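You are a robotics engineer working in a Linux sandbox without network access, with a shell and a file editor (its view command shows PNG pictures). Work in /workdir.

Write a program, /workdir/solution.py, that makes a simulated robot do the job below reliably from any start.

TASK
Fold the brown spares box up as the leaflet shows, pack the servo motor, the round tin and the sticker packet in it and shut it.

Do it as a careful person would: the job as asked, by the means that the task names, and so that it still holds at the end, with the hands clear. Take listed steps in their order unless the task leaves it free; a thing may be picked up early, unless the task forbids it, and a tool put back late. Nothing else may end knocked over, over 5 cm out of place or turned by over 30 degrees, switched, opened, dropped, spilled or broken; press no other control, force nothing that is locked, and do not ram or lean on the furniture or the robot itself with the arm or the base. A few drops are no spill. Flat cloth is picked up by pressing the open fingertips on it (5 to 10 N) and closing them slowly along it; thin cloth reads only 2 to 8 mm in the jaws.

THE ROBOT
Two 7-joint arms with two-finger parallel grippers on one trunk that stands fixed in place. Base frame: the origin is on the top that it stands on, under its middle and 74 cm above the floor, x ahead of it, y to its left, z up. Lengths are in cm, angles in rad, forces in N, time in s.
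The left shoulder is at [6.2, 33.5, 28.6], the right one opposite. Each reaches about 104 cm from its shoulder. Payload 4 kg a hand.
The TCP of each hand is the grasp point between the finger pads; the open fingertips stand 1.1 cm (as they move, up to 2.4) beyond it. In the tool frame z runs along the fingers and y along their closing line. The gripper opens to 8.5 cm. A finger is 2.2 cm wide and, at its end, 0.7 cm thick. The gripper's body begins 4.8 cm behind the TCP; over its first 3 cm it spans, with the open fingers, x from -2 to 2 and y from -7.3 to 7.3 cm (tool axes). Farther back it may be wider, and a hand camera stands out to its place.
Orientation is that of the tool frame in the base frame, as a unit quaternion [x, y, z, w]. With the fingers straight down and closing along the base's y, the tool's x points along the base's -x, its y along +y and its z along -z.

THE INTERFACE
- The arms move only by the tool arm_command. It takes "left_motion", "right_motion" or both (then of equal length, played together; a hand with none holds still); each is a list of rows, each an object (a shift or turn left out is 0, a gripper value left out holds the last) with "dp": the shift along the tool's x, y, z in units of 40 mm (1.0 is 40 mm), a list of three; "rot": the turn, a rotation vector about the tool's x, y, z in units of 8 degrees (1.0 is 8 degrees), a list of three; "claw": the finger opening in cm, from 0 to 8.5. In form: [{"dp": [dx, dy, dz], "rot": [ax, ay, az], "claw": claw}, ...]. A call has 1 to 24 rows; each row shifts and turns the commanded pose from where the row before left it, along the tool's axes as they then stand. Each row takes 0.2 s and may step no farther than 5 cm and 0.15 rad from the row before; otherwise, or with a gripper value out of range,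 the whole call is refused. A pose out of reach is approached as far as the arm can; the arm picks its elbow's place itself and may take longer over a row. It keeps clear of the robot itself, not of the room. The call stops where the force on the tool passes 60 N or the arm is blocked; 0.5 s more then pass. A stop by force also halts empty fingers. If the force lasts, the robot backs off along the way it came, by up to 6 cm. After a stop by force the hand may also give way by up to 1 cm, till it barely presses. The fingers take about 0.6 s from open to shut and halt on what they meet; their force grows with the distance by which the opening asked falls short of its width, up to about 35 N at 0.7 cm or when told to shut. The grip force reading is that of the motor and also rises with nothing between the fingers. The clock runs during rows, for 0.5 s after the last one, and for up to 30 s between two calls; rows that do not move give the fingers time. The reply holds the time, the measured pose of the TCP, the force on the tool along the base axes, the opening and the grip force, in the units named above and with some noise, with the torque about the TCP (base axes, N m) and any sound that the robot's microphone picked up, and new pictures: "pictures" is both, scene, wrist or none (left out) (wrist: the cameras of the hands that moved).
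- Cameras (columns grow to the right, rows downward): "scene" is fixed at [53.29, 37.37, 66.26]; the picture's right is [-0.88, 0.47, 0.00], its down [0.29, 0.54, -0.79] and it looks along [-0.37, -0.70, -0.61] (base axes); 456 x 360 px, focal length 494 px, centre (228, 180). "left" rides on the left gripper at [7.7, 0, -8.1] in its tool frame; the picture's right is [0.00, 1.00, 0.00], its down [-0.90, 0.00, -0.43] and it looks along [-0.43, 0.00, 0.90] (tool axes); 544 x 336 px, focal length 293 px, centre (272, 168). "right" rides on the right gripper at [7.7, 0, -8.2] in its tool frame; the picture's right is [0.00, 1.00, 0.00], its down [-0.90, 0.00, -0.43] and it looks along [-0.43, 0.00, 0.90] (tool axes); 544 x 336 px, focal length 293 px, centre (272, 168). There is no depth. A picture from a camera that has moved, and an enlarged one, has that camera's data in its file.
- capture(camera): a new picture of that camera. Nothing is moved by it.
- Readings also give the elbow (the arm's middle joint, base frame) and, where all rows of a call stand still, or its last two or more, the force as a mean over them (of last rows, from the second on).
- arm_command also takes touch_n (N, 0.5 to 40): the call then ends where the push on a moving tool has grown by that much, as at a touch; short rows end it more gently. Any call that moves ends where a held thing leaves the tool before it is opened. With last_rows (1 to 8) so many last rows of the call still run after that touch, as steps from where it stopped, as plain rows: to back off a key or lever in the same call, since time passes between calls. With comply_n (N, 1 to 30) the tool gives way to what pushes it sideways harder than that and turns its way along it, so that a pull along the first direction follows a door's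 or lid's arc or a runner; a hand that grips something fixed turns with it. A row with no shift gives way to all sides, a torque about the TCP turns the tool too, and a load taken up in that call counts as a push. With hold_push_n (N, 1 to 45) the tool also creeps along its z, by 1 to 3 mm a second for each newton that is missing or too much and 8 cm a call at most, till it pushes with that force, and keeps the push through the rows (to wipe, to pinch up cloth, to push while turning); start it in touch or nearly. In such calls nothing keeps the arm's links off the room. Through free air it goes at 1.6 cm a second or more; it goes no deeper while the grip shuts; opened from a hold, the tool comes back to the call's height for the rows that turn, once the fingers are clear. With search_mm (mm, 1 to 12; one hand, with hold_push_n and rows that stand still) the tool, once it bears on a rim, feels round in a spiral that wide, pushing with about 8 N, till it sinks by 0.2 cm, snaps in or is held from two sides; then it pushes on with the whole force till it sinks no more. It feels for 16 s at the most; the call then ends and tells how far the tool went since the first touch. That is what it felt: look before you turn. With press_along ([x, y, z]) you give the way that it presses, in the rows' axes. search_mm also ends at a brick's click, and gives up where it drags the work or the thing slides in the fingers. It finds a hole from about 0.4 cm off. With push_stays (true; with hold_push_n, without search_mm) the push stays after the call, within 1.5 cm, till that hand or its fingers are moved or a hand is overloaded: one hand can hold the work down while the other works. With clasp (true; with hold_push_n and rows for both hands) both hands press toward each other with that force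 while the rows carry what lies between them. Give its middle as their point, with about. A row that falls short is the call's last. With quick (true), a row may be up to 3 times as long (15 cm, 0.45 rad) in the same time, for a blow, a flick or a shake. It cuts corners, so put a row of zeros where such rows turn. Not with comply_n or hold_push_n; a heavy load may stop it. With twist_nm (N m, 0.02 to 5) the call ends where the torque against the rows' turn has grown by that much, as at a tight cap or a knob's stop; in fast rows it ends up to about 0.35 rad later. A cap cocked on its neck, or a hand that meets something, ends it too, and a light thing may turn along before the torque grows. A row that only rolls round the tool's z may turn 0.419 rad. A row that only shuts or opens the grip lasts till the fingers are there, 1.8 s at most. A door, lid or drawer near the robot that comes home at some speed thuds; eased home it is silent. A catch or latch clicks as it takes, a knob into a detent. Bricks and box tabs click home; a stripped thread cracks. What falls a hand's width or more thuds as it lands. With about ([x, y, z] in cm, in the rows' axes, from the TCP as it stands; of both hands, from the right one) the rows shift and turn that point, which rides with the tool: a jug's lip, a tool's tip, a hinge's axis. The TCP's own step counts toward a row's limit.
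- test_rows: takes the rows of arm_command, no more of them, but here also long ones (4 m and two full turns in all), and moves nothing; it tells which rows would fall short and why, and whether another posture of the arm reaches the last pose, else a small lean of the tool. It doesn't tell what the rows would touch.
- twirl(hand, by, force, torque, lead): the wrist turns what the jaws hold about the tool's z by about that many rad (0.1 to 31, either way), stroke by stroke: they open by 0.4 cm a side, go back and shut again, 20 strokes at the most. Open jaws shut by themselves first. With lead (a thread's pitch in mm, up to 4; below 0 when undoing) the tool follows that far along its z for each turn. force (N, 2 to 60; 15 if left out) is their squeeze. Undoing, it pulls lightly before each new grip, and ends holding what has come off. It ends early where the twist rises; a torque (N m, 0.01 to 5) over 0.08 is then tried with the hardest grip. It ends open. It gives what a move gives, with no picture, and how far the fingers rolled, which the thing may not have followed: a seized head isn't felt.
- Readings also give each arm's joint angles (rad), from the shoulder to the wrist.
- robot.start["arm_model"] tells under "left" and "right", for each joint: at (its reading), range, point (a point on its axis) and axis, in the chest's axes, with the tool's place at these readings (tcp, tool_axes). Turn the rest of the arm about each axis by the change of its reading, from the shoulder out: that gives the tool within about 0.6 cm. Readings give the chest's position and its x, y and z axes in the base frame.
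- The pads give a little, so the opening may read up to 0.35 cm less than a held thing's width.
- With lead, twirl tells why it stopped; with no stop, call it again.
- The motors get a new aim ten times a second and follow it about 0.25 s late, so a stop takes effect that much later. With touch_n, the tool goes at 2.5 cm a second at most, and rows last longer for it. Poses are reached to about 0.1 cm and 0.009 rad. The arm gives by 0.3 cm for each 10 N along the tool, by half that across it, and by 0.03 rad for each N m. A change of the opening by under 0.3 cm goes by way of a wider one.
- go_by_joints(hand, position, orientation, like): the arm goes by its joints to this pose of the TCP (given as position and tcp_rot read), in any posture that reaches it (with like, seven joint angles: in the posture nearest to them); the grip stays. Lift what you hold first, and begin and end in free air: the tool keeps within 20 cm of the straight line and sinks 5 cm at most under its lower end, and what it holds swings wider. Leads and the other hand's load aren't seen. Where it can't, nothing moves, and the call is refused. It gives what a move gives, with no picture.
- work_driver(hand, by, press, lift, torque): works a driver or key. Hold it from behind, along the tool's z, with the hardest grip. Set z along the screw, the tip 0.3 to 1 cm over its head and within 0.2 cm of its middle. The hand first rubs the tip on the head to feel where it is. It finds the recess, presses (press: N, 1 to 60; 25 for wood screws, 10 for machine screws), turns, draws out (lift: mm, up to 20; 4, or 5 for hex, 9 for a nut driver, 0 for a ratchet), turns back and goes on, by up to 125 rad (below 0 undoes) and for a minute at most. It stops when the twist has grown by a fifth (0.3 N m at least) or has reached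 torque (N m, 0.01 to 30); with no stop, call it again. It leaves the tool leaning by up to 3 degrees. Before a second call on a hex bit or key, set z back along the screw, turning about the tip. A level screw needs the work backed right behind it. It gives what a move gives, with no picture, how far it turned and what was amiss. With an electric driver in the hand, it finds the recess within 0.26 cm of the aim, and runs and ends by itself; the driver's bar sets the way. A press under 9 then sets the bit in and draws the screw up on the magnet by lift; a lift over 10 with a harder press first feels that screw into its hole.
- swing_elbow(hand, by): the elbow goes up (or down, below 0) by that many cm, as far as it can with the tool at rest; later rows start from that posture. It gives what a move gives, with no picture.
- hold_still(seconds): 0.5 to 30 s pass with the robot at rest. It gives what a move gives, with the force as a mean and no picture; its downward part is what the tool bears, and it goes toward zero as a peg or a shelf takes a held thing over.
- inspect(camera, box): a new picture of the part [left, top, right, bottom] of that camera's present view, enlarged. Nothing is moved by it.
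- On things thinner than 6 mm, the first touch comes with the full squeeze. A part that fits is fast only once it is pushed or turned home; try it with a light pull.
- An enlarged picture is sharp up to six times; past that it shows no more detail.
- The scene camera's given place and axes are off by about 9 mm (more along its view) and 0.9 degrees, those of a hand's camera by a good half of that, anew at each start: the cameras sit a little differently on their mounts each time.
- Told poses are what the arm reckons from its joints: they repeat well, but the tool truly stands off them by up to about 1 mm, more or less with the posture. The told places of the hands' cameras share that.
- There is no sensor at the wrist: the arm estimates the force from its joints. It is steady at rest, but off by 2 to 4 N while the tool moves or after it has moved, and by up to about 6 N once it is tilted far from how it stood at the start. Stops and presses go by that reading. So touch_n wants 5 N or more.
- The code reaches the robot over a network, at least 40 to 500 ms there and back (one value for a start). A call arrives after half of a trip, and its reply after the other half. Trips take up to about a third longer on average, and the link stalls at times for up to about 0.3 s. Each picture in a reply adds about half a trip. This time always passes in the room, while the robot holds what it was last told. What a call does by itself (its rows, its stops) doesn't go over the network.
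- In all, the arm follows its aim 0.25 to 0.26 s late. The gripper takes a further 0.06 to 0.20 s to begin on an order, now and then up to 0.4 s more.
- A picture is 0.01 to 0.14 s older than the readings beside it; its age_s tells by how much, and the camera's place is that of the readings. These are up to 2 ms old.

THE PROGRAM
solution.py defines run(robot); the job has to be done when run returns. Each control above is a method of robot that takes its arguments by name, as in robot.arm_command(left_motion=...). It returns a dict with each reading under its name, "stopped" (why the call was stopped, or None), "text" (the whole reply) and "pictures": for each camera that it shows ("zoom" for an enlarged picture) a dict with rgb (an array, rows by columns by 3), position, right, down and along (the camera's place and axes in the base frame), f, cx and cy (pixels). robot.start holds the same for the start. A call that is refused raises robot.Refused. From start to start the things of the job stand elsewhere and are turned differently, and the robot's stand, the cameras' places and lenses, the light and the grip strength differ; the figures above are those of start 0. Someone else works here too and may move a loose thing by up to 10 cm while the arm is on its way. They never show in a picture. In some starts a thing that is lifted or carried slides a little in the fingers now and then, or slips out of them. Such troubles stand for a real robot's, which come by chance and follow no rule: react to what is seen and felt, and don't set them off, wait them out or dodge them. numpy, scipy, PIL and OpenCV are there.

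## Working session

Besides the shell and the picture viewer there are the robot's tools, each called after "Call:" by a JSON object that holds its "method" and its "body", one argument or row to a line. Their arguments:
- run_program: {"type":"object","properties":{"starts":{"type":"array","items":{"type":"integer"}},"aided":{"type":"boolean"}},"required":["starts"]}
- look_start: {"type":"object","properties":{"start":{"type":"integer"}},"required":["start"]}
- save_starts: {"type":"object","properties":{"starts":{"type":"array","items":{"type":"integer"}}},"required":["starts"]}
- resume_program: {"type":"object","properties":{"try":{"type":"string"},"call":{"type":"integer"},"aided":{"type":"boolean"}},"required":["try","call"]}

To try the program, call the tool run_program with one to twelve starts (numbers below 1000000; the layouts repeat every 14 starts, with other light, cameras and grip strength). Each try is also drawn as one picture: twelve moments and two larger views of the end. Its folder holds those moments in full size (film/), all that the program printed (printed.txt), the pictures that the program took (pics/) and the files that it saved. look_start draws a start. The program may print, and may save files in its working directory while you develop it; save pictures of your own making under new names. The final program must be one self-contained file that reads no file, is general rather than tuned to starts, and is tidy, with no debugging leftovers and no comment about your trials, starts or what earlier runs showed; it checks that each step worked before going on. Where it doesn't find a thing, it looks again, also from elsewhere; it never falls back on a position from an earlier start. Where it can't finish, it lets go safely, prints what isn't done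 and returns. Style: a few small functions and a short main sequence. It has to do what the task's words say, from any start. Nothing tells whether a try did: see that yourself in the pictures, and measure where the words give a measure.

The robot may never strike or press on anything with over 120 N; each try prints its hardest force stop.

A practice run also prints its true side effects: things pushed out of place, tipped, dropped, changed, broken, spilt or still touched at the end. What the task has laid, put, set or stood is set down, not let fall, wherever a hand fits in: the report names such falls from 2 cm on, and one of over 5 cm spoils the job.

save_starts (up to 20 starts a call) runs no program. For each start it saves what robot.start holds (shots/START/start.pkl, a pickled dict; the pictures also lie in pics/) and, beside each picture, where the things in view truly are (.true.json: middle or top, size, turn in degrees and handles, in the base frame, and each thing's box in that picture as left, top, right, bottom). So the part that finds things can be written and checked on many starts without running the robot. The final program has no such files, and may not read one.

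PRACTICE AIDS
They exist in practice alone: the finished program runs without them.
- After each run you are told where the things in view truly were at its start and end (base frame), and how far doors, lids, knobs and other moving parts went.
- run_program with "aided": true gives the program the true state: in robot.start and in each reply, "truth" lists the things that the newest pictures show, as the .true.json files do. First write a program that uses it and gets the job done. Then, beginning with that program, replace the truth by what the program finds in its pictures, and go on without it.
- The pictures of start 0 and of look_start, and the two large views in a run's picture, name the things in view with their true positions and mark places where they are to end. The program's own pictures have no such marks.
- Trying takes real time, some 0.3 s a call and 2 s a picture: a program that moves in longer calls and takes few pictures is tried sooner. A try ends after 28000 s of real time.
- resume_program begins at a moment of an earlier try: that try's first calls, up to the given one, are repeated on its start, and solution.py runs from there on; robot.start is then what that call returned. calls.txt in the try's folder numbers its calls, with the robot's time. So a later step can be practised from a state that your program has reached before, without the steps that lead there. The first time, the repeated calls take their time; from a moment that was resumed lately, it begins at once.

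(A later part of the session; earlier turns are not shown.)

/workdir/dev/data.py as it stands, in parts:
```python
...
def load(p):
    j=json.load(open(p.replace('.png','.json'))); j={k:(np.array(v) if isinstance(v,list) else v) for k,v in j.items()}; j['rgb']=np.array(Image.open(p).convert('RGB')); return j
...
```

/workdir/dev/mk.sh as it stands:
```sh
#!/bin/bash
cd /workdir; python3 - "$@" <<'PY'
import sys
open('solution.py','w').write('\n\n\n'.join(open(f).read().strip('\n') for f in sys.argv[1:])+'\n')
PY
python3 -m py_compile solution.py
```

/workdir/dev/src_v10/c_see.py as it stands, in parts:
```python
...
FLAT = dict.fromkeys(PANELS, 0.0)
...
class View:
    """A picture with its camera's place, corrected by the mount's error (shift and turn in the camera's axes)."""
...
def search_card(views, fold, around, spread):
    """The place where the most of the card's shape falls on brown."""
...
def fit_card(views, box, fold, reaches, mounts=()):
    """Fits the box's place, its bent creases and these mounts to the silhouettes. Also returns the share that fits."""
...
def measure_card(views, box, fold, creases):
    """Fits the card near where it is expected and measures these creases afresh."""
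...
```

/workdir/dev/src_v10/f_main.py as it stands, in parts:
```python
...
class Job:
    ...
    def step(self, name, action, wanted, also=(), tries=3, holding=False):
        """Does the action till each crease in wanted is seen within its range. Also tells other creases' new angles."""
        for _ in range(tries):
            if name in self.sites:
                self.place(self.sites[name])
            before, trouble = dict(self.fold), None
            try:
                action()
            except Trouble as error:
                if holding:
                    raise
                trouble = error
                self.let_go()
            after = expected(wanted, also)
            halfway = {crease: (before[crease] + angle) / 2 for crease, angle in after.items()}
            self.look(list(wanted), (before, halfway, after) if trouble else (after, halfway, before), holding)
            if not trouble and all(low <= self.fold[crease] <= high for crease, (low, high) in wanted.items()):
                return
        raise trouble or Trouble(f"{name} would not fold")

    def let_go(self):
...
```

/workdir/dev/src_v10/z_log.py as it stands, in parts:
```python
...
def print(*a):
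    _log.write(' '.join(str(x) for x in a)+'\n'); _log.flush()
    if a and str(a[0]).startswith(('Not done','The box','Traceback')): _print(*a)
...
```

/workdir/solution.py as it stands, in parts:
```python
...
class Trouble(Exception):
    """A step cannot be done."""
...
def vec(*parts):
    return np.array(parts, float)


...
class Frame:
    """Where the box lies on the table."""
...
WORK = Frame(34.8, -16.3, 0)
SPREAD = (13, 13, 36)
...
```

```bash
cd /workdir; sed -n 120,201p src/c_see.py; cat > dev/w624.py <<'EOF'
import sys,json,numpy as np
sys.path.insert(0,'/workdir'); 
from solution import *
from PIL import Image
np.set_printoptions(precision=1,suppress=True)
P='runs/099_start624/pics/'
M={'left':np.zeros(6),'right':np.zeros(6)}
def v(n):
    d=json.load(open(P+n+'.json')); d['rgb']=np.array(Image.open(P+n+'.png').convert('RGB'))
    return View(d,M[n.split('_')[1]],vec(1,-1,1))
mounts=[M['right'],M['left']]
for names,box,sp in ((['012_right','016_right','020_right','024_left','028_left','032_left'],Frame(19.9,-16.3,-50),(4,4,10)),(['111_right','113_right','112_left','116_left','120_left','123_left'],WORK,SPREAD)):
    views=[v(n) for n in names]
    near=fit_card(views,search_card(views,dict(FLAT),box,sp),dict(FLAT),(20,10))[0]
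    b,_,q=fit_card(views,near,dict(FLAT),(10,6,3,2,2),mounts); print(b.pose,q,mounts)
fold={**FLAT,'front wall': 91.3, 'wall top': 90.0, 'inner wall': 90.0, 'side+': 90, 'front ear+': 84.7, 'back ear+': 90.2, 'side-': 89.7, 'front ear-': 85.6, 'back ear-': 92.2}
box=Frame(35,-21.8,-16)
b,fold,q=measure_card([v('425_right'),v('426_left')],box,{**fold,'back wall':77,'lid':13},['back wall']); print(b.pose,q,fold)
b,fold,q=measure_card([v('435_right'),v('436_left')],b,{**fold,'wing+':96},['wing+']); print(b.pose,q,fold)
for a,c in (('451_right','452_left'),('461_right','462_left'),('470_right','471_left')):
    views=[v(a),v(c)]
    for g in (96,48,0):
      for moved in (0,1):
        f={**fold,'wing-':g}
        r=measure_card(views,search_card(views,f,b,SPREAD) if moved else b,f,['wing-']); print(a,g,moved,r[0].pose,round(r[2],2),{k:round(r[1][k]) for k in('wing-','wing+','back wall','lid')})
EOF
time python3 dev/w624.py
```

```text
def profiles(image, pixels, normals, offsets):
    return sample(image, pixels[:, None] + normals[:, None] * np.reshape(offsets, (-1, 1)))


def search(score, around, spread, step):
    """The frame with the best score within this spread of another's x, y and azimuth, and that score."""
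    xs, ys, azimuths = (middle + np.arange(-half, half + by / 2, by)
                        for middle, half, by in zip(around.pose, spread, step))
    places = np.array([(x, y, 0) for x in xs for y in ys])
    scores = np.array([score(lambda points: places[:, None] + points @ turn(UP, azimuth).T) for azimuth in azimuths])
    row, column = np.unravel_index(scores.argmax(), scores.shape)
    return Frame(*places[column, :2], azimuths[row]), scores.max()


def search_card(views, fold, around, spread):
    """The place where the most of the card's shape falls on brown."""
    spots = spots_within(panels(fold), (0.4, 0.9))
    evidence = [cv2.GaussianBlur(view.brown, (0, 0), 2) - 0.35 for view in views]

    def score(placed):
        return sum(sample(image, view.project(placed(spots)), 0).sum(1) for view, image in zip(views, evidence))

    return search(score, around, spread, (1.5, 1.5, 6))[0]


def match_outline(view, box, fold, reach):
    """Pairs the dots of the card's silhouette with the nearest ends of the brown within reach pixels."""
    outlines = panels(fold)
    pixels, normals = view.across(*edge_dots(box, outlines))
    side = profiles(view.cover(box, outlines), pixels, normals, (-3, 3)) @ (1, -1)
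    normals = normals * np.sign(side)[:, None]
    offsets = np.arange(-reach - 3, reach + 3.1, 0.25)
    drop = np.nan_to_num(-4 * gaussian_filter1d(profiles(view.brown, pixels, normals, offsets), 4, order=1))
    best = (drop * np.exp(-(offsets / (2 * reach + 3)) ** 2)).argmax(1)
    rim = np.abs(side) > 0.9
    found = rim & (drop[np.arange(len(best)), best] > 0.1) & (np.abs(offsets[best]) <= reach)
    return np.flatnonzero(found), (pixels + normals * offsets[best, None])[found], normals[found], rim.sum()


def fit_card(views, box, fold, reaches, mounts=()):
    """Fits the box's place, its bent creases and these mounts to the silhouettes. Also returns the share that fits."""
    prior = np.concatenate([box.pose, list(fold.values()), *mounts])
    leeway = np.concatenate([(5, 5, 10), [3 if angle else 0.02 for angle in fold.values()], [0.15] * 6 * len(mounts)])

    def unpack(step):
        pose, angles, errors = np.split(prior + step * leeway, (3, 3 + len(fold)))
        for mount, error in zip(mounts, errors.reshape(-1, 6)):
            mount[:] = error
        return Frame(*pose), dict(zip(fold, angles))

    def misses(step):
        place, angles = unpack(step)
        dots, _ = edge_dots(place, panels(angles))
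        gaps = np.concatenate([((view.project(dots[which]) - pixels) * normals).sum(1)
                               for view, (which, pixels, normals, _) in zip(views, matches)])
        return np.concatenate([gaps / (1 + (4 * gaps / reach) ** 2) ** 0.25, step])

    step = np.zeros(len(prior))
    for reach in reaches:
        matches = [match_outline(view, *unpack(step), reach) for view in views]
        step = least_squares(misses, step, method="lm", max_nfev=6 * len(prior)).x
    place, angles = unpack(step)
    share = sum(len(match[0]) for match in matches) / max(1, sum(match[3] for match in matches))
    return place, {name: angles[name] if fold[name] else 0 for name in fold}, share


def scan_crease(views, box, fold, name):
    """The angle of a crease at which the card covers the brown best and its panel's edges lie on edges."""
    def score(angle):
        outlines = panels({**fold, name: angle})
        dots = edge_dots(box, {name: outlines[name]})
        total = 0
        for view in views:
            pixels, normals = view.across(*dots)
            steps = np.abs(np.diff(profiles(view.light, pixels, normals, (-1.5, 0, 1.5)))).sum(1)
            covered = view.brown[view.cover(box, outlines) > 0]
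            total += np.nansum(np.minimum(steps / 0.3, 1)) + (covered - 0.5).sum() / 20
        return total

    return max(range(-24, 125, 2), key=score)


[ 19.9 -16.4 -50.2] 0.8327702702702703 [array([ 0.3, -0. , -0.1,  0.2,  0.1, -0.1]), array([ 0.2,  0.3,  0.3, -0.2,  0.5, -0.5])]
[ 38.2 -31.9 -43.6] 0.9984973703981969 [array([ 0.5,  0.1,  0.1,  0.3,  0.2, -0.1]), array([ 0.1,  0.4,  0.3, -0.2,  0.5, -0.4])]
[ 34.3 -22.8 -15.2] 0.9139072847682119 {'front wall': np.float64(89.90936424088194), 'wall top': np.float64(90.15653421963859), 'inner wall': np.float64(90.0), 'back wall': np.float64(74.1559577547584), 'lid': np.float64(15.478942514152402), 'flap': 0, 'side+': np.float64(89.34339468269579), 'front ear+': np.float64(86.57560891441355), 'back ear+': np.float64(87.57762035592472), 'wing+': 0, 'side-': np.float64(88.29242228596237), 'front ear-': np.float64(86.31341556203799), 'back ear-': np.float64(91.21492960336894), 'wing-': 0}
[ 34.5 -23.  -15.3] 0.7985611510791367 {'front wall': np.float64(90.0700122881965), 'wall top': np.float64(90.18072950121844), 'inner wall': np.float64(90.0), 'back wall': np.float64(72.63559079445722), 'lid': np.float64(16.608442704429358), 'flap': 0, 'side+': np.float64(90.74615182285102), 'front ear+': np.float64(85.74945986647347), 'back ear+': np.float64(86.24552453252068), 'wing+': np.float64(88.99896804149823), 'side-': np.float64(88.69539818991565), 'front ear-': np.float64(85.49331358183822), 'back ear-': np.float64(91.75989609612785), 'wing-': 0}
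451_right 96 0 [ 34.6 -23.2 -15.3] 0.75 {'wing-': 78, 'wing+': 101, 'back wall': 72, 'lid': 20}
451_right 96 1 [ 34.6 -23.2 -15.3] 0.7 {'wing-': 96, 'wing+': 92, 'back wall': 72, 'lid': 16}
451_right 48 0 [ 34.6 -23.2 -15.3] 0.75 {'wing-': 78, 'wing+': 101, 'back wall': 72, 'lid': 20}
451_right 48 1 [ 34.6 -23.2 -15.3] 0.7 {'wing-': 99, 'wing+': 92, 'back wall': 72, 'lid': 16}
451_right 0 0 [ 34.6 -23.2 -15.3] 0.75 {'wing-': 78, 'wing+': 101, 'back wall': 72, 'lid': 20}
451_right 0 1 [ 34.6 -23.2 -15.3] 0.75 {'wing-': 77, 'wing+': 101, 'back wall': 72, 'lid': 20}
461_right 96 0 [ 34.5 -23.2 -15.3] 0.77 {'wing-': 78, 'wing+': 101, 'back wall': 73, 'lid': 19}
461_right 96 1 [ 34.5 -23.2 -15.2] 0.69 {'wing-': 100, 'wing+': 92, 'back wall': 73, 'lid': 16}
461_right 48 0 [ 34.5 -23.2 -15.3] 0.76 {'wing-': 78, 'wing+': 101, 'back wall': 73, 'lid': 19}
461_right 48 1 [ 34.5 -23.2 -15.3] 0.7 {'wing-': 100, 'wing+': 92, 'back wall': 73, 'lid': 16}
461_right 0 0 [ 34.5 -23.2 -15.3] 0.76 {'wing-': 78, 'wing+': 101, 'back wall': 73, 'lid': 19}
461_right 0 1 [ 34.5 -23.2 -15.3] 0.76 {'wing-': 78, 'wing+': 101, 'back wall': 73, 'lid': 19}
470_right 96 0 [ 34.5 -23.2 -15.3] 0.77 {'wing-': 77, 'wing+': 102, 'back wall': 73, 'lid': 20}
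470_right 96 1 [ 34.5 -23.2 -15.2] 0.71 {'wing-': 98, 'wing+': 92, 'back wall': 73, 'lid': 16}
470_right 48 0 [ 34.5 -23.2 -15.3] 0.76 {'wing-': 77, 'wing+': 102, 'back wall': 73, 'lid': 20}
470_right 48 1 [ 34.5 -23.2 -15.2] 0.7 {'wing-': 98, 'wing+': 92, 'back wall': 73, 'lid': 16}
470_right 0 0 [ 34.5 -23.2 -15.3] 0.77 {'wing-': 78, 'wing+': 101, 'back wall': 73, 'lid': 20}
470_right 0 1 [ 34.5 -23.2 -15.3] 0.77 {'wing-': 77, 'wing+': 102, 'back wall': 73, 'lid': 20}
real	0m14.072s
user	0m14.159s
sys	0m0.060s
```

```bash
cd /workdir; python3 - <<'EOF'
p='src/f_main.py'; s=open(p).read()
old='''        raise trouble or Trouble(f"{name} would not fold")
'''
new='''        if not holding:  # what the holding hand may have hidden is measured again when it has let go
            raise trouble or Trouble(f"{name} would not fold")
'''
assert s.count(old)==1; open(p,'w').write(s.replace(old,new))
EOF
dev/mk.sh src/[a-f]_*.py; awk 'length>120' solution.py | wc -l; diff solution.py dev/solution_v10.py; cp solution.py dev/solution_v11.py; rm -rf dev/src_v11; cp -r src dev/src_v11; md5sum solution.py; grep -n "#" solution.py | cut -c1-170
```

```text
0
1322,1323c1322
<         if not holding:  # what the holding hand may have hidden is measured again when it has let go
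<             raise trouble or Trouble(f"{name} would not fold")
---
>         raise trouble or Trouble(f"{name} would not fold")
2a60e64d3fd2350bcdd390c2e6014a9c  solution.py
21:FEET = np.array([(6, -33, 0), (0, 0, 0), (6, 33, 0)])  # of the near arm, the trunk and the far arm
32:# ---------------------------------------------------------------- geometry
133:# ---------------------------------------------------------------- arms
311:# ---------------------------------------------------------------- the card's shape
319:# name: (parent, crease's place in the parent, direction in the parent, outline as (from the crease, along it))
374:# ---------------------------------------------------------------- seeing
378:BOARD, BOARD_SLOPE = (8.7, 21, 27.5), slope(122.3)  # the leaflet's half depth, half width and height
629:# ---------------------------------------------------------------- folding the tray
791:    for z in (2.6, 3, 3.4):  # the hand rises as it shuts, since the tabs have to ride up on the floor
819:# ---------------------------------------------------------------- folding the lid
842:    def tip(tilts):  # by a detour where the wing would else brush the near arm's foot and shoulder
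857:    astride = catch(leans[0], 8.5, 0.7, 3)  # set back, since the flap leans on beyond the place of the grip
858:    astride = astride._replace(R=turn(UP, 12) @ astride.R)  # with the camera turned off the shoulder
994:# ---------------------------------------------------------------- room to work
1087:    azimuth, turning = room.edge.azimuth / 2, abs(room.edge.azimuth) / 2 + 5  # from as usual to square with the edge
1092:# ---------------------------------------------------------------- packing
1223:# ---------------------------------------------------------------- the job
1322:        if not holding:  # what the holding hand may have hidden is measured again when it has let go
```

Call:
{"method": "run_program", "body": {
  "starts": [652,628,629,630,631,632,633,634,635,636,637,638]
}}

```text
start 652: the program ran to its end; ended at 1562 s after 542 calls; force stops 0; side effects: none; picture: runs/100_start652/film.png
truly, at the start (base frame, cm): brown spares box middle [19.9, 16.3, 0.1], turned 140.0 degrees; brown spares box inside top [19.8, 16.2, 0.2], turned 140.0 degrees; round tin middle [42.2, 27.6, 1.0], turned 11.0 degrees; sticker packet middle [34.4, 35.1, 0.9], turned 19.0 degrees; leaflet middle [34.3, -7.0, 13.8], turned -139.0 degrees; brown spares box left side middle [28.1, 9.4, 0.1], turned to -0.0 degrees (shut 90.0, open 0.0); brown spares box left front ear middle [34.6, 17.1, 0.1], turned to -0.0 degrees (shut 90.0, open 0.0); brown spares box left back ear middle [21.6, 1.7, 0.1], turned to 0.0 degrees (shut 90.0, open 0.0); brown spares box front wall middle [26.4, 24.0, 0.1], turned to -0.0 degrees (shut 90.0, open 0.0); brown spares box wall top middle [28.3, 26.2, 0.1], turned to -0.0 degrees (shut 90.0, open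 0.0); brown spares box inner wall middle [30.1, 28.4, 0.1], turned to -0.0 degrees (shut 90.0, open 0.0); brown spares box back wall middle [13.4, 8.6, 0.1], turned to -0.0 degrees (shut 90.0, open 0.0); brown spares box left lid wing middle [14.3, -5.5, 0.1], turned to 0.0 degrees (shut 90.0, open 0.0)
truly, at the end (base frame, cm): leaflet middle [34.5, -7.2, 13.8], turned -140.0 degrees; brown spares box left lid wing middle [38.4, 15.2, 3.3], turned to 93.4 degrees (shut 90.0, open 0.0); brown spares box right lid wing middle [39.7, 30.3, 3.3], turned to 94.5 degrees (shut 90.0, open 0.0); brown spares box left side middle [38.6, 14.7, 2.8], turned to 89.8 degrees (shut 90.0, open 0.0); brown spares box right side middle [40.0, 30.8, 2.8], turned to 89.8 degrees (shut 90.0, open 0.0); brown spares box lid middle [38.7, 22.8, 5.4], turned to 92.4 degrees (shut 90.0, open 0.0); brown spares box back wall middle [31.7, 23.4, 2.8], turned to 87.8 degrees (shut 90.0, open 0.0); brown spares box wall top middle [46.5, 22.1, 5.4], turned to 90.4 degrees (shut 90.0, open 0.0); brown spares box inner wall middle [46.2, 22.2, 2.8], turned to 88.8 degrees (shut 90.0, open 0.0); brown spares box front wall middle [46.7, 22.1, 2.8], turned to 89.5 degrees (shut 90.0, open 0.0)
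truly, parts that move: brown spares box left side turns from 90 (shut) to 0 (open) degrees: -0 at the start, -0 to 145.5 on the way, 89.8 at the end; brown spares box left front ear turns from 90 (shut) to 0 (open) degrees: -0 at the start, -17.9 to 162.6 on the way, 89.6 at the end; brown spares box left back ear turns from 90 (shut) to 0 (open) degrees: 0 at the start, -17.9 to 161.3 on the way, 89.5 at the end; brown spares box front wall turns from 90 (shut) to 0 (open) degrees: -0 at the start, -0.5 to 90.6 on the way, 89.5 at the end; brown spares box wall top turns from 90 (shut) to 0 (open) degrees: -0 at the start, -0 to 90.9 on the way, 90.4 at the end; brown spares box inner wall turns from 90 (shut) to 0 (open) degrees: -0 at the start, -0 to 107.9 on the way, 88.8 at the end; brown spares box back wall turns from 90 (shut) to 0 (open) degrees: -0 at the start, -3.1 to 90.5 on the way, 87.8 at the end; brown spares box left lid wing turns from 90 (shut) to 0 (open) degrees: 0 at the start, 0 to 160.5 on the way, 93.4 at the end
The box is folded, packed and shut.

start 628: the program ran to its end; ended at 1188 s after 406 calls; force stops 0; side effects: none; picture: runs/100_start628/film.png
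truly, at the start (base frame, cm): brown spares box middle [29.9, -25.9, 0.1], turned 60.0 degrees; servo motor middle [37.1, -48.5, 1.0], turned 53.0 degrees; brown spares box inside top [29.8, -25.8, 0.2], turned 60.0 degrees; sticker packet middle [20.6, -51.9, 0.9], turned -57.0 degrees; brown spares box right side middle [35.3, -16.6, 0.1], turned to -0.0 degrees (shut 90.0, open 0.0); brown spares box right back ear middle [26.6, -11.6, 0.1], turned to 0.0 degrees (shut 90.0, open 0.0); brown spares box left front ear middle [33.2, -40.3, 0.1], turned to -0.0 degrees (shut 90.0, open 0.0); brown spares box right front ear middle [44.0, -21.7, 0.1], turned to -0.0 degrees (shut 90.0, open 0.0); brown spares box right lid wing middle [17.3, -7.2, 0.1], turned to 0.0 degrees (shut 90.0, open 0.0); brown spares box inner wall middle [43.6, -33.9, 0.1], turned to -0.0 degrees (shut 90.0, open 0.0); brown spares box wall top middle [41.1, -32.5, 0.1], turned to -0.0 degrees (shut 90.0, open 0.0); brown spares box back wall middle [21.1, -20.8, 0.1], turned to -0.0 degrees (shut 90.0, open 0.0); brown spares box front wall middle [38.6, -31.0, 0.1], turned to -0.0 degrees (shut 90.0, open 0.0); red t-shirt middle [22.5, 19.8, 2.6], its own corners (two of the hem, then the upper outer ends) [[28.0, 22.1, 0.6], [25.4, 17.4, 0.2], [21.6, 23.1, 0.1], [22.6, 5.2, 0.7]], the middle of its top edge [18.5, 16.0, 0.2], 20% lying open; brown spares box left side middle [24.4, -35.2, 0.1], turned to -0.0 degrees (shut 90.0, open 0.0); brown spares box lid middle [12.7, -15.9, 0.1], turned to 0.0 degrees (shut 90.0, open 0.0)
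truly, at the end (base frame, cm): brown spares box left lid wing middle [36.9, -23.8, 3.3], turned to 94.1 degrees (shut 90.0, open 0.0); brown spares box right lid wing middle [37.8, -8.7, 3.3], turned to 94.4 degrees (shut 90.0, open 0.0); brown spares box left side middle [37.0, -24.4, 2.8], turned to 89.3 degrees (shut 90.0, open 0.0); brown spares box right side middle [38.0, -8.2, 2.8], turned to 89.3 degrees (shut 90.0, open 0.0); brown spares box lid middle [37.0, -16.2, 5.4], turned to 92.3 degrees (shut 90.0, open 0.0); brown spares box back wall middle [30.0, -15.8, 2.8], turned to 87.8 degrees (shut 90.0, open 0.0); brown spares box wall top middle [44.8, -16.7, 5.4], turned to 88.9 degrees (shut 90.0, open 0.0); red t-shirt middle [22.5, 19.8, 2.6], its own corners (two of the hem, then the upper outer ends) [[28.0, 22.1, 0.6], [25.4, 17.4, 0.2], [21.6, 23.1, 0.1], [22.6, 5.2, 0.7]], the middle of its top edge [18.5, 16.0, 0.2], 20% lying open; brown spares box lid flap middle [44.1, -16.7, 3.1], turned to 87.5 degrees (shut 90.0, open 0.0); brown spares box inner wall middle [44.5, -16.7, 2.8], turned to 90.3 degrees (shut 90.0, open 0.0); brown spares box front wall middle [45.0, -16.7, 2.8], turned to 89.5 degrees (shut 90.0, open 0.0)
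truly, parts that move: brown spares box right side turns from 90 (shut) to 0 (open) degrees: -0 at the start, -0 to 146.1 on the way, 89.3 at the end; brown spares box right back ear turns from 90 (shut) to 0 (open) degrees: 0 at the start, -19.5 to 160.4 on the way, 89.5 at the end; brown spares box left front ear turns from 90 (shut) to 0 (open) degrees: -0 at the start, -23.2 to 158.1 on the way, 89.6 at the end; brown spares box right front ear turns from 90 (shut) to 0 (open) degrees: -0 at the start, -19.6 to 159.9 on the way, 89.6 at the end; brown spares box right lid wing turns from 90 (shut) to 0 (open) degrees: 0 at the start, 0 to 161.7 on the way, 94.4 at the end; brown spares box inner wall turns from 90 (shut) to 0 (open) degrees: -0 at the start, -0 to 135.8 on the way, 90.3 at the end; brown spares box wall top turns from 90 (shut) to 0 (open) degrees: -0 at the start, -0 to 90.5 on the way, 88.9 at the end; brown spares box back wall turns from 90 (shut) to 0 (open) degrees: -0 at the start, -3 to 90.5 on the way, 87.8 at the end
The box is folded, packed and shut.

start 629: the program ran to its end; ended at 1133 s after 392 calls; force stops 0; side effects: none; picture: runs/100_start629/film.png
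truly, at the start (base frame, cm): brown spares box middle [30.7, -26.9, 0.1], turned 109.0 degrees; servo motor middle [39.0, -50.0, 1.0], turned 110.0 degrees; brown spares box inside top [30.6, -27.0, 0.2], turned 109.0 degrees; round tin middle [28.7, -47.3, 1.0], turned -131.0 degrees; sticker packet middle [19.2, -50.5, 0.9], turned -15.0 degrees; brown spares box left front ear middle [43.8, -33.8, 0.1], turned to -0.0 degrees (shut 90.0, open 0.0); brown spares box left side middle [34.2, -37.1, 0.1], turned to -0.0 degrees (shut 90.0, open 0.0); brown spares box left back ear middle [24.7, -40.3, 0.1], turned to 0.0 degrees (shut 90.0, open 0.0); brown spares box inner wall middle [45.7, -21.8, 0.1], turned to -0.0 degrees (shut 90.0, open 0.0); brown spares box right front ear middle [36.8, -13.5, 0.1], turned to -0.0 degrees (shut 90.0, open 0.0); brown spares box wall top middle [43.0, -22.7, 0.1], turned to -0.0 degrees (shut 90.0, open 0.0); brown spares box front wall middle [40.3, -23.6, 0.1], turned to -0.0 degrees (shut 90.0, open 0.0); brown spares box left lid wing middle [14.8, -42.8, 0.1], turned to 0.0 degrees (shut 90.0, open 0.0); brown spares box right side middle [27.2, -16.8, 0.1], turned to -0.0 degrees (shut 90.0, open 0.0)
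truly, at the end (base frame, cm): brown spares box middle [36.9, -16.9, 0.1], turned 92.0 degrees; brown spares box left lid wing middle [36.9, -24.5, 3.3], turned to 95.0 degrees (shut 90.0, open 0.0); brown spares box left side middle [37.2, -25.0, 2.8], turned to 89.7 degrees (shut 90.0, open 0.0); brown spares box right lid wing middle [36.5, -9.3, 3.3], turned to 94.1 degrees (shut 90.0, open 0.0); brown spares box right side middle [36.7, -8.8, 2.8], turned to 89.4 degrees (shut 90.0, open 0.0); brown spares box lid middle [36.4, -16.9, 5.3], turned to 92.6 degrees (shut 90.0, open 0.0); brown spares box back wall middle [29.4, -17.2, 2.8], turned to 87.8 degrees (shut 90.0, open 0.0); brown spares box wall top middle [44.2, -16.7, 5.4], turned to 90.7 degrees (shut 90.0, open 0.0); red t-shirt middle [22.5, 19.8, 2.6], its own corners (two of the hem, then the upper outer ends) [[28.0, 22.1, 0.6], [25.4, 17.4, 0.2], [21.6, 23.1, 0.1], [22.6, 5.2, 0.7]], the middle of its top edge [18.5, 16.0, 0.2], 20% lying open; brown spares box inner wall middle [43.9, -16.7, 2.8], turned to 88.5 degrees (shut 90.0, open 0.0); brown spares box front wall middle [44.4, -16.7, 2.8], turned to 89.5 degrees (shut 90.0, open 0.0)
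truly, parts that move: brown spares box left front ear turns from 90 (shut) to 0 (open) degrees: -0 at the start, -20.9 to 158.9 on the way, 89.6 at the end; brown spares box left side turns from 90 (shut) to 0 (open) degrees: -0 at the start, -0 to 146.5 on the way, 89.7 at the end; brown spares box left back ear turns from 90 (shut) to 0 (open) degrees: 0 at the start, -20.9 to 160.9 on the way, 89.5 at the end; brown spares box inner wall turns from 90 (shut) to 0 (open) degrees: -0 at the start, -0.1 to 137.6 on the way, 88.5 at the end; brown spares box right front ear turns from 90 (shut) to 0 (open) degrees: -0 at the start, -21.7 to 160.1 on the way, 89.6 at the end; brown spares box wall top turns from 90 (shut) to 0 (open) degrees: -0 at the start, -0.1 to 91.9 on the way, 90.7 at the end; brown spares box front wall turns from 90 (shut) to 0 (open) degrees: -0 at the start, -0.1 to 90.5 on the way, 89.5 at the end; brown spares box left lid wing turns from 90 (shut) to 0 (open) degrees: 0 at the start, 0 to 160.1 on the way, 95 at the end
The box is folded, packed and shut.

start 630: the program ran to its end; ended at 987 s after 385 calls; force stops 0; side effects: none; picture: runs/100_start630/film.png
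truly, at the start (base frame, cm): brown spares box middle [29.2, -21.8, 0.1], turned 103.0 degrees; servo motor middle [26.9, -43.4, 1.0], turned 102.0 degrees; brown spares box inside top [29.0, -21.9, 0.2], turned 103.0 degrees; round tin middle [38.1, -45.8, 1.0], turned -90.0 degrees; sticker packet middle [18.6, -44.9, 0.9], turned 147.0 degrees; brown spares box right front ear middle [36.7, -9.1, 0.1], turned to -0.0 degrees (shut 90.0, open 0.0); brown spares box right side middle [26.8, -11.4, 0.1], turned to -0.0 degrees (shut 90.0, open 0.0); brown spares box wall top middle [41.8, -19.0, 0.1], turned to -0.0 degrees (shut 90.0, open 0.0); brown spares box front wall middle [39.0, -19.6, 0.1], turned to -0.0 degrees (shut 90.0, open 0.0); brown spares box inner wall middle [44.6, -18.3, 0.1], turned to -0.0 degrees (shut 90.0, open 0.0); brown spares box right back ear middle [17.0, -13.6, 0.1], turned to 0.0 degrees (shut 90.0, open 0.0); red t-shirt middle [22.5, 24.8, 2.6], its own corners (two of the hem, then the upper outer ends) [[28.0, 27.1, 0.6], [25.4, 22.4, 0.2], [21.6, 28.1, 0.1], [22.6, 10.2, 0.7]], the middle of its top edge [18.5, 21.0, 0.2], 20% lying open; brown spares box left front ear middle [41.4, -30.0, 0.1], turned to -0.0 degrees (shut 90.0, open 0.0); brown spares box back wall middle [19.3, -24.1, 0.1], turned to -0.0 degrees (shut 90.0, open 0.0); brown spares box left side middle [31.5, -32.3, 0.1], turned to -0.0 degrees (shut 90.0, open 0.0); brown spares box right lid wing middle [7.2, -16.8, 0.1], turned to 0.0 degrees (shut 90.0, open 0.0)
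truly, at the end (base frame, cm): brown spares box right lid wing middle [36.4, -8.2, 3.2], turned to 91.6 degrees (shut 90.0, open 0.0); brown spares box right side middle [36.7, -7.7, 2.8], turned to 89.4 degrees (shut 90.0, open 0.0); brown spares box left lid wing middle [36.4, -23.4, 3.2], turned to 95.5 degrees (shut 90.0, open 0.0); brown spares box left side middle [36.7, -24.0, 2.8], turned to 89.6 degrees (shut 90.0, open 0.0); brown spares box lid middle [36.1, -15.9, 5.3], turned to 93.2 degrees (shut 90.0, open 0.0); brown spares box back wall middle [29.1, -15.8, 2.8], turned to 87.8 degrees (shut 90.0, open 0.0); brown spares box wall top middle [43.9, -15.9, 5.4], turned to 90.1 degrees (shut 90.0, open 0.0); brown spares box inner wall middle [43.6, -15.9, 2.8], turned to 89.1 degrees (shut 90.0, open 0.0); brown spares box front wall middle [44.1, -15.9, 2.8], turned to 89.5 degrees (shut 90.0, open 0.0); red t-shirt middle [22.5, 24.8, 2.6], its own corners (two of the hem, then the upper outer ends) [[28.0, 27.1, 0.6], [25.4, 22.4, 0.2], [21.6, 28.1, 0.1], [22.6, 10.2, 0.7]], the middle of its top edge [18.5, 21.0, 0.2], 20% lying open
truly, parts that move: brown spares box right front ear turns from 90 (shut) to 0 (open) degrees: -0 at the start, -21.5 to 159.4 on the way, 89.6 at the end; brown spares box right side turns from 90 (shut) to 0 (open) degrees: -0 at the start, -0 to 146.7 on the way, 89.4 at the end; brown spares box wall top turns from 90 (shut) to 0 (open) degrees: -0 at the start, -0.1 to 91.8 on the way, 90.1 at the end; brown spares box front wall turns from 90 (shut) to 0 (open) degrees: -0 at the start, -0 to 90.5 on the way, 89.5 at the end; brown spares box inner wall turns from 90 (shut) to 0 (open) degrees: -0 at the start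, -0 to 135.6 on the way, 89.1 at the end; brown spares box right back ear turns from 90 (shut) to 0 (open) degrees: 0 at the start, -21.5 to 160.1 on the way, 89.5 at the end; brown spares box left front ear turns from 90 (shut) to 0 (open) degrees: -0 at the start, -22.1 to 158.4 on the way, 89.6 at the end; brown spares box back wall turns from 90 (shut) to 0 (open) degrees: -0 at the start, -3.2 to 90.5 on the way, 87.8 at the end
The box is folded, packed and shut.

start 631: the program ran to its end; ended at 994 s after 392 calls; force stops 0; side effects: none; picture: runs/100_start631/film.png
truly, at the start (base frame, cm): brown spares box middle [25.2, -27.7, 0.1], turned 110.0 degrees; servo motor middle [40.3, -47.9, 1.0], turned -19.0 degrees; round tin middle [30.9, -51.2, 1.0], turned -116.0 degrees; sticker packet middle [19.1, -51.6, 0.9], turned -176.0 degrees; brown spares box right front ear middle [31.1, -14.1, 0.1], turned to -0.0 degrees (shut 90.0, open 0.0); brown spares box inner wall middle [40.1, -22.3, 0.1], turned to -0.0 degrees (shut 90.0, open 0.0); brown spares box wall top middle [37.5, -23.3, 0.1], turned to -0.0 degrees (shut 90.0, open 0.0); brown spares box front wall middle [34.8, -24.2, 0.1], turned to -0.0 degrees (shut 90.0, open 0.0); brown spares box right side middle [21.6, -17.6, 0.1], turned to -0.0 degrees (shut 90.0, open 0.0); red t-shirt middle [22.5, 19.8, 2.6], its own corners (two of the hem, then the upper outer ends) [[28.0, 22.1, 0.6], [25.4, 17.4, 0.2], [21.6, 23.1, 0.1], [22.6, 5.2, 0.7]], the middle of its top edge [18.5, 16.0, 0.2], 20% lying open; brown spares box left front ear middle [38.4, -34.3, 0.1], turned to -0.0 degrees (shut 90.0, open 0.0); brown spares box left side middle [28.9, -37.8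, 0.1], turned to -0.0 degrees (shut 90.0, open 0.0); brown spares box right back ear middle [12.1, -21.0, 0.1], turned to 0.0 degrees (shut 90.0, open 0.0); brown spares box left back ear middle [19.4, -41.2, 0.1], turned to 0.0 degrees (shut 90.0, open 0.0); brown spares box back wall middle [15.7, -31.1, 0.1], turned to -0.0 degrees (shut 90.0, open 0.0)
truly, at the end (base frame, cm): brown spares box right lid wing middle [36.6, -8.5, 3.3], turned to 91.5 degrees (shut 90.0, open 0.0); brown spares box left lid wing middle [36.4, -23.7, 3.3], turned to 94.9 degrees (shut 90.0, open 0.0); brown spares box right side middle [36.8, -8.0, 2.8], turned to 89.3 degrees (shut 90.0, open 0.0); brown spares box left side middle [36.6, -24.3, 2.8], turned to 89.3 degrees (shut 90.0, open 0.0); brown spares box lid middle [36.2, -16.2, 5.3], turned to 92.7 degrees (shut 90.0, open 0.0); brown spares box back wall middle [29.2, -16.1, 2.8], turned to 87.8 degrees (shut 90.0, open 0.0); brown spares box wall top middle [44.0, -16.2, 5.4], turned to 90.7 degrees (shut 90.0, open 0.0); red t-shirt middle [22.5, 19.8, 2.6], its own corners (two of the hem, then the upper outer ends) [[28.0, 22.1, 0.6], [25.4, 17.4, 0.2], [21.6, 23.1, 0.1], [22.6, 5.2, 0.7]], the middle of its top edge [18.5, 16.0, 0.2], 20% lying open; brown spares box inner wall middle [43.7, -16.2, 2.8], turned to 88.5 degrees (shut 90.0, open 0.0); brown spares box front wall middle [44.2, -16.2, 2.8], turned to 89.5 degrees (shut 90.0, open 0.0)
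truly, parts that move: brown spares box right front ear turns from 90 (shut) to 0 (open) degrees: -0 at the start, -22.5 to 159.2 on the way, 89.6 at the end; brown spares box inner wall turns from 90 (shut) to 0 (open) degrees: -0 at the start, -0 to 136.6 on the way, 88.5 at the end; brown spares box wall top turns from 90 (shut) to 0 (open) degrees: -0 at the start, -0 to 91.7 on the way, 90.7 at the end; brown spares box front wall turns from 90 (shut) to 0 (open) degrees: -0 at the start, -0.1 to 90.5 on the way, 89.5 at the end; brown spares box right side turns from 90 (shut) to 0 (open) degrees: -0 at the start, -0 to 146.8 on the way, 89.3 at the end; brown spares box left front ear turns from 90 (shut) to 0 (open) degrees: -0 at the start, -22.9 to 158.8 on the way, 89.6 at the end; brown spares box left side turns from 90 (shut) to 0 (open) degrees: -0 at the start, -0 to 147.2 on the way, 89.3 at the end; brown spares box right back ear turns from 90 (shut) to 0 (open) degrees: 0 at the start, -22.5 to 161.2 on the way, 89.5 at the end
The box is folded, packed and shut.

start 632: the program ran to its end; ended at 983 s after 396 calls; force stops 0; side effects: none; picture: runs/100_start632/film.png
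truly, at the start (base frame, cm): brown spares box middle [30.6, -19.0, 0.1], turned 102.0 degrees; servo motor middle [38.6, -39.1, 1.0], turned -164.0 degrees; brown spares box inside top [30.5, -19.0, 0.2], turned 102.0 degrees; round tin middle [29.8, -38.2, 1.0], turned 153.0 degrees; sticker packet middle [17.9, -38.8, 0.9], turned -51.0 degrees; brown spares box right front ear middle [38.3, -6.4, 0.1], turned to -0.0 degrees (shut 90.0, open 0.0); brown spares box inner wall middle [46.1, -15.6, 0.1], turned to -0.0 degrees (shut 90.0, open 0.0); brown spares box wall top middle [43.3, -16.2, 0.1], turned to -0.0 degrees (shut 90.0, open 0.0); brown spares box front wall middle [40.5, -16.8, 0.1], turned to -0.0 degrees (shut 90.0, open 0.0); brown spares box right side middle [28.4, -8.4, 0.1], turned to -0.0 degrees (shut 90.0, open 0.0); brown spares box left front ear middle [42.8, -27.3, 0.1], turned to -0.0 degrees (shut 90.0, open 0.0); brown spares box left side middle [32.9, -29.5, 0.1], turned to -0.0 degrees (shut 90.0, open 0.0); brown spares box right back ear middle [18.5, -10.6, 0.1], turned to 0.0 degrees (shut 90.0, open 0.0); brown spares box back wall middle [20.7, -21.1, 0.1], turned to -0.0 degrees (shut 90.0, open 0.0); brown spares box left back ear middle [23.0, -31.6, 0.1], turned to 0.0 degrees (shut 90.0, open 0.0)
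truly, at the end (base frame, cm): brown spares box left lid wing middle [37.2, -23.9, 3.3], turned to 95.7 degrees (shut 90.0, open 0.0); brown spares box right lid wing middle [37.0, -8.7, 3.3], turned to 93.2 degrees (shut 90.0, open 0.0); brown spares box left side middle [37.4, -24.5, 2.8], turned to 89.8 degrees (shut 90.0, open 0.0); brown spares box right side middle [37.2, -8.2, 2.8], turned to 89.8 degrees (shut 90.0, open 0.0); brown spares box lid middle [36.7, -16.4, 5.3], turned to 92.7 degrees (shut 90.0, open 0.0); brown spares box back wall middle [29.7, -16.4, 2.8], turned to 87.8 degrees (shut 90.0, open 0.0); brown spares box wall top middle [44.5, -16.2, 5.4], turned to 90.7 degrees (shut 90.0, open 0.0); brown spares box lid flap middle [43.9, -16.3, 3.0], turned to 87.2 degrees (shut 90.0, open 0.0); brown spares box inner wall middle [44.2, -16.2, 2.8], turned to 88.5 degrees (shut 90.0, open 0.0); brown spares box front wall middle [44.8, -16.2, 2.8], turned to 89.5 degrees (shut 90.0, open 0.0); red t-shirt middle [22.5, 29.8, 2.6], its own corners (two of the hem, then the upper outer ends) [[28.0, 32.1, 0.6], [25.4, 27.4, 0.2], [21.6, 33.1, 0.1], [22.6, 15.2, 0.7]], the middle of its top edge [18.5, 26.0, 0.2], 20% lying open
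truly, parts that move: brown spares box right front ear turns from 90 (shut) to 0 (open) degrees: -0 at the start, -18.8 to 159.8 on the way, 89.6 at the end; brown spares box inner wall turns from 90 (shut) to 0 (open) degrees: -0 at the start, -0 to 134.3 on the way, 88.5 at the end; brown spares box wall top turns from 90 (shut) to 0 (open) degrees: -0 at the start, -0 to 91.9 on the way, 90.7 at the end; brown spares box front wall turns from 90 (shut) to 0 (open) degrees: -0 at the start, -0.1 to 90.5 on the way, 89.5 at the end; brown spares box right side turns from 90 (shut) to 0 (open) degrees: -0 at the start, -0 to 145.8 on the way, 89.8 at the end; brown spares box left front ear turns from 90 (shut) to 0 (open) degrees: -0 at the start, -22.7 to 157.9 on the way, 89.6 at the end; brown spares box left side turns from 90 (shut) to 0 (open) degrees: -0 at the start, -0 to 147.1 on the way, 89.8 at the end; brown spares box right back ear turns from 90 (shut) to 0 (open) degrees: 0 at the start, -18.8 to 160.6 on the way, 89.5 at the end
The box is folded, packed and shut.

start 633: the program ran to its end; ended at 1009 s after 414 calls; force stops 0; side effects: none; picture: runs/100_start633/film.png
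truly, at the start (base frame, cm): brown spares box middle [34.7, -20.5, 0.1], turned 91.0 degrees; servo motor middle [28.8, -41.4, 1.0], turned -92.0 degrees; brown spares box inside top [34.6, -20.5, 0.2], turned 91.0 degrees; round tin middle [37.8, -39.8, 1.0], turned -11.0 degrees; sticker packet middle [17.1, -38.4, 0.9], turned -45.0 degrees; brown spares box right front ear middle [44.6, -9.5, 0.1], turned to -0.0 degrees (shut 90.0, open 0.0); brown spares box inner wall middle [50.5, -20.1, 0.1], turned to -0.0 degrees (shut 90.0, open 0.0); brown spares box wall top middle [47.7, -20.2, 0.1], turned to -0.0 degrees (shut 90.0, open 0.0); brown spares box front wall middle [44.8, -20.2, 0.1], turned to -0.0 degrees (shut 90.0, open 0.0); brown spares box right side middle [34.4, -9.7, 0.1], turned to -0.0 degrees (shut 90.0, open 0.0); brown spares box left front ear middle [45.1, -31.0, 0.1], turned to -0.0 degrees (shut 90.0, open 0.0); brown spares box left side middle [34.9, -31.2, 0.1], turned to -0.0 degrees (shut 90.0, open 0.0); brown spares box left back ear middle [24.9, -31.4, 0.1], turned to 0.0 degrees (shut 90.0, open 0.0); brown spares box back wall middle [24.6, -20.7, 0.1], turned to -0.0 degrees (shut 90.0, open 0.0)
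truly, at the end (base frame, cm): brown spares box left lid wing middle [36.8, -24.0, 3.3], turned to 93.8 degrees (shut 90.0, open 0.0); brown spares box right lid wing middle [37.0, -8.7, 3.3], turned to 91.7 degrees (shut 90.0, open 0.0); brown spares box left side middle [36.9, -24.5, 2.8], turned to 89.5 degrees (shut 90.0, open 0.0); brown spares box right side middle [37.2, -8.3, 2.8], turned to 89.8 degrees (shut 90.0, open 0.0); brown spares box lid middle [36.5, -16.4, 5.4], turned to 92.3 degrees (shut 90.0, open 0.0); brown spares box back wall middle [29.5, -16.3, 2.8], turned to 87.7 degrees (shut 90.0, open 0.0); brown spares box wall top middle [44.3, -16.5, 5.4], turned to 90.4 degrees (shut 90.0, open 0.0); brown spares box lid flap middle [43.7, -16.5, 3.2], turned to 87.6 degrees (shut 90.0, open 0.0); brown spares box inner wall middle [44.0, -16.5, 2.8], turned to 88.8 degrees (shut 90.0, open 0.0); brown spares box front wall middle [44.5, -16.5, 2.8], turned to 89.5 degrees (shut 90.0, open 0.0); red t-shirt middle [22.5, 29.8, 2.6], its own corners (two of the hem, then the upper outer ends) [[28.0, 32.1, 0.6], [25.4, 27.4, 0.2], [21.6, 33.1, 0.1], [22.6, 15.2, 0.7]], the middle of its top edge [18.5, 26.0, 0.2], 20% lying open
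truly, parts that move: brown spares box right front ear turns from 90 (shut) to 0 (open) degrees: -0 at the start, -18.9 to 159 on the way, 89.6 at the end; brown spares box inner wall turns from 90 (shut) to 0 (open) degrees: -0 at the start, -0 to 135.6 on the way, 88.8 at the end; brown spares box wall top turns from 90 (shut) to 0 (open) degrees: -0 at the start, -0 to 91.5 on the way, 90.4 at the end; brown spares box front wall turns from 90 (shut) to 0 (open) degrees: -0 at the start, -0.1 to 90.5 on the way, 89.5 at the end; brown spares box right side turns from 90 (shut) to 0 (open) degrees: -0 at the start, -0 to 145.8 on the way, 89.8 at the end; brown spares box left front ear turns from 90 (shut) to 0 (open) degrees: -0 at the start, -19.7 to 159.4 on the way, 89.6 at the end; brown spares box left side turns from 90 (shut) to 0 (open) degrees: -0 at the start, -0 to 146.1 on the way, 89.5 at the end; brown spares box left back ear turns from 90 (shut) to 0 (open) degrees: 0 at the start, -19.7 to 160.9 on the way, 89.5 at the end
The box is folded, packed and shut.

start 634: the program ran to its end; ended at 1114 s after 401 calls; force stops 0; side effects: none; picture: runs/100_start634/film.png
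truly, at the start (base frame, cm): brown spares box middle [28.9, -22.8, 0.1], turned 98.0 degrees; servo motor middle [41.0, -44.0, 1.0], turned -32.0 degrees; brown spares box inside top [28.7, -22.8, 0.2], turned 98.0 degrees; round tin middle [30.2, -42.2, 1.0], turned -117.0 degrees; sticker packet middle [19.0, -42.6, 0.9], turned -50.0 degrees; brown spares box right front ear middle [37.5, -10.8, 0.1], turned to -0.0 degrees (shut 90.0, open 0.0); brown spares box right side middle [27.4, -12.1, 0.1], turned to -0.0 degrees (shut 90.0, open 0.0); brown spares box front wall middle [38.9, -21.4, 0.1], turned to -0.0 degrees (shut 90.0, open 0.0); brown spares box wall top middle [41.7, -21.0, 0.1], turned to -0.0 degrees (shut 90.0, open 0.0); brown spares box inner wall middle [44.6, -20.7, 0.1], turned to -0.0 degrees (shut 90.0, open 0.0); brown spares box right back ear middle [17.5, -13.5, 0.1], turned to 0.0 degrees (shut 90.0, open 0.0); brown spares box left front ear middle [40.3, -32.0, 0.1], turned to -0.0 degrees (shut 90.0, open 0.0); brown spares box back wall middle [18.8, -24.1, 0.1], turned to -0.0 degrees (shut 90.0, open 0.0); brown spares box left side middle [30.3, -33.4, 0.1], turned to -0.0 degrees (shut 90.0, open 0.0); red t-shirt middle [22.5, 24.8, 2.6], its own corners (two of the hem, then the upper outer ends) [[28.0, 27.1, 0.6], [25.4, 22.4, 0.2], [21.6, 28.1, 0.1], [22.6, 10.2, 0.7]], the middle of its top edge [18.5, 21.0, 0.2], 20% lying open; brown spares box right lid wing middle [7.5, -15.8, 0.1], turned to 0.0 degrees (shut 90.0, open 0.0)
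truly, at the end (base frame, cm): brown spares box left lid wing middle [37.1, -24.0, 3.3], turned to 95.5 degrees (shut 90.0, open 0.0); brown spares box right lid wing middle [37.4, -8.8, 3.2], turned to 90.9 degrees (shut 90.0, open 0.0); brown spares box left side middle [37.3, -24.6, 2.8], turned to 89.4 degrees (shut 90.0, open 0.0); brown spares box right side middle [37.6, -8.4, 2.8], turned to 89.5 degrees (shut 90.0, open 0.0); brown spares box lid middle [36.9, -16.5, 5.3], turned to 92.9 degrees (shut 90.0, open 0.0); brown spares box back wall middle [29.9, -16.3, 2.8], turned to 87.8 degrees (shut 90.0, open 0.0); brown spares box wall top middle [44.7, -16.6, 5.4], turned to 89.8 degrees (shut 90.0, open 0.0); brown spares box lid flap middle [44.1, -16.6, 3.0], turned to 86.9 degrees (shut 90.0, open 0.0); brown spares box inner wall middle [44.4, -16.6, 2.8], turned to 89.4 degrees (shut 90.0, open 0.0); brown spares box front wall middle [44.9, -16.7, 2.8], turned to 89.5 degrees (shut 90.0, open 0.0); red t-shirt middle [22.5, 24.8, 2.6], its own corners (two of the hem, then the upper outer ends) [[28.0, 27.1, 0.6], [25.4, 22.4, 0.2], [21.6, 28.1, 0.1], [22.6, 10.2, 0.7]], the middle of its top edge [18.5, 21.0, 0.2], 20% lying open
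truly, parts that move: brown spares box right front ear turns from 90 (shut) to 0 (open) degrees: -0 at the start, -19.1 to 158 on the way, 89.6 at the end; brown spares box right side turns from 90 (shut) to 0 (open) degrees: -0 at the start, -0 to 145.9 on the way, 89.5 at the end; brown spares box front wall turns from 90 (shut) to 0 (open) degrees: -0 at the start, -0.1 to 90.5 on the way, 89.5 at the end; brown spares box wall top turns from 90 (shut) to 0 (open) degrees: -0 at the start, -0.1 to 91 on the way, 89.8 at the end; brown spares box inner wall turns from 90 (shut) to 0 (open) degrees: -0 at the start, -0 to 135.6 on the way, 89.4 at the end; brown spares box right back ear turns from 90 (shut) to 0 (open) degrees: 0 at the start, -19.1 to 160.9 on the way, 89.5 at the end; brown spares box left front ear turns from 90 (shut) to 0 (open) degrees: -0 at the start, -15 to 159.9 on the way, 89.6 at the end; brown spares box back wall turns from 90 (shut) to 0 (open) degrees: -0 at the start, -2.9 to 90.5 on the way, 87.8 at the end
The box is folded, packed and shut.

start 635: the program ran to its end; ended at 1168 s after 410 calls; force stops 0; side effects: none; picture: runs/100_start635/film.png
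truly, at the start (base frame, cm): brown spares box middle [26.9, -21.1, 0.1], turned 82.0 degrees; servo motor middle [38.7, -40.2, 1.0], turned 166.0 degrees; brown spares box inside top [26.7, -21.1, 0.2], turned 82.0 degrees; round tin middle [30.8, -41.7, 1.0], turned 123.0 degrees; sticker packet middle [21.2, -39.7, 0.9], turned 115.0 degrees; brown spares box left front ear middle [35.5, -33.1, 0.1], turned to -0.0 degrees (shut 90.0, open 0.0); brown spares box right front ear middle [38.4, -11.8, 0.1], turned to -0.0 degrees (shut 90.0, open 0.0); brown spares box left side middle [25.4, -31.7, 0.1], turned to -0.0 degrees (shut 90.0, open 0.0); brown spares box inner wall middle [42.6, -23.2, 0.1], turned to -0.0 degrees (shut 90.0, open 0.0); brown spares box wall top middle [39.8, -22.8, 0.1], turned to -0.0 degrees (shut 90.0, open 0.0); brown spares box front wall middle [36.9, -22.4, 0.1], turned to -0.0 degrees (shut 90.0, open 0.0); brown spares box right side middle [28.3, -10.4, 0.1], turned to -0.0 degrees (shut 90.0, open 0.0); brown spares box left back ear middle [15.5, -30.4, 0.1], turned to 0.0 degrees (shut 90.0, open 0.0)
truly, at the end (base frame, cm): brown spares box right lid wing middle [37.4, -8.1, 3.3], turned to 90.3 degrees (shut 90.0, open 0.0); brown spares box left lid wing middle [36.9, -23.5, 3.3], turned to 94.1 degrees (shut 90.0, open 0.0); brown spares box right side middle [37.6, -7.8, 2.8], turned to 90.2 degrees (shut 90.0, open 0.0); brown spares box left side middle [37.1, -24.0, 2.8], turned to 89.3 degrees (shut 90.0, open 0.0); brown spares box lid middle [36.8, -15.9, 5.4], turned to 92.5 degrees (shut 90.0, open 0.0); brown spares box back wall middle [29.8, -15.7, 2.8], turned to 87.8 degrees (shut 90.0, open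 0.0); brown spares box wall top middle [44.6, -16.1, 5.4], turned to 89.2 degrees (shut 90.0, open 0.0); brown spares box lid flap middle [44.0, -16.1, 3.1], turned to 87.4 degrees (shut 90.0, open 0.0); brown spares box inner wall middle [44.3, -16.1, 2.8], turned to 90.0 degrees (shut 90.0, open 0.0); brown spares box front wall middle [44.8, -16.1, 2.8], turned to 89.5 degrees (shut 90.0, open 0.0); red t-shirt middle [22.5, 29.8, 2.6], its own corners (two of the hem, then the upper outer ends) [[28.0, 32.1, 0.6], [25.4, 27.4, 0.2], [21.6, 33.1, 0.1], [22.6, 15.2, 0.7]], the middle of its top edge [18.5, 26.0, 0.2], 20% lying open
truly, parts that move: brown spares box left front ear turns from 90 (shut) to 0 (open) degrees: -0 at the start, -18.5 to 160.1 on the way, 89.6 at the end; brown spares box right front ear turns from 90 (shut) to 0 (open) degrees: -0 at the start, -18.7 to 157.7 on the way, 89.6 at the end; brown spares box left side turns from 90 (shut) to 0 (open) degrees: -0 at the start, -0 to 145.7 on the way, 89.3 at the end; brown spares box inner wall turns from 90 (shut) to 0 (open) degrees: -0 at the start, -0.1 to 127.8 on the way, 90 at the end; brown spares box wall top turns from 90 (shut) to 0 (open) degrees: -0 at the start, -0 to 90.3 on the way, 89.2 at the end; brown spares box front wall turns from 90 (shut) to 0 (open) degrees: -0 at the start, -0 to 90.5 on the way, 89.5 at the end; brown spares box right side turns from 90 (shut) to 0 (open) degrees: -0 at the start, -0 to 145.8 on the way, 90.2 at the end; brown spares box left back ear turns from 90 (shut) to 0 (open) degrees: 0 at the start, -18.5 to 160.5 on the way, 89.5 at the end
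The box is folded, packed and shut.

start 636: the program ran to its end; ended at 1021 s after 385 calls; force stops 0; side effects: none; picture: runs/100_start636/film.png
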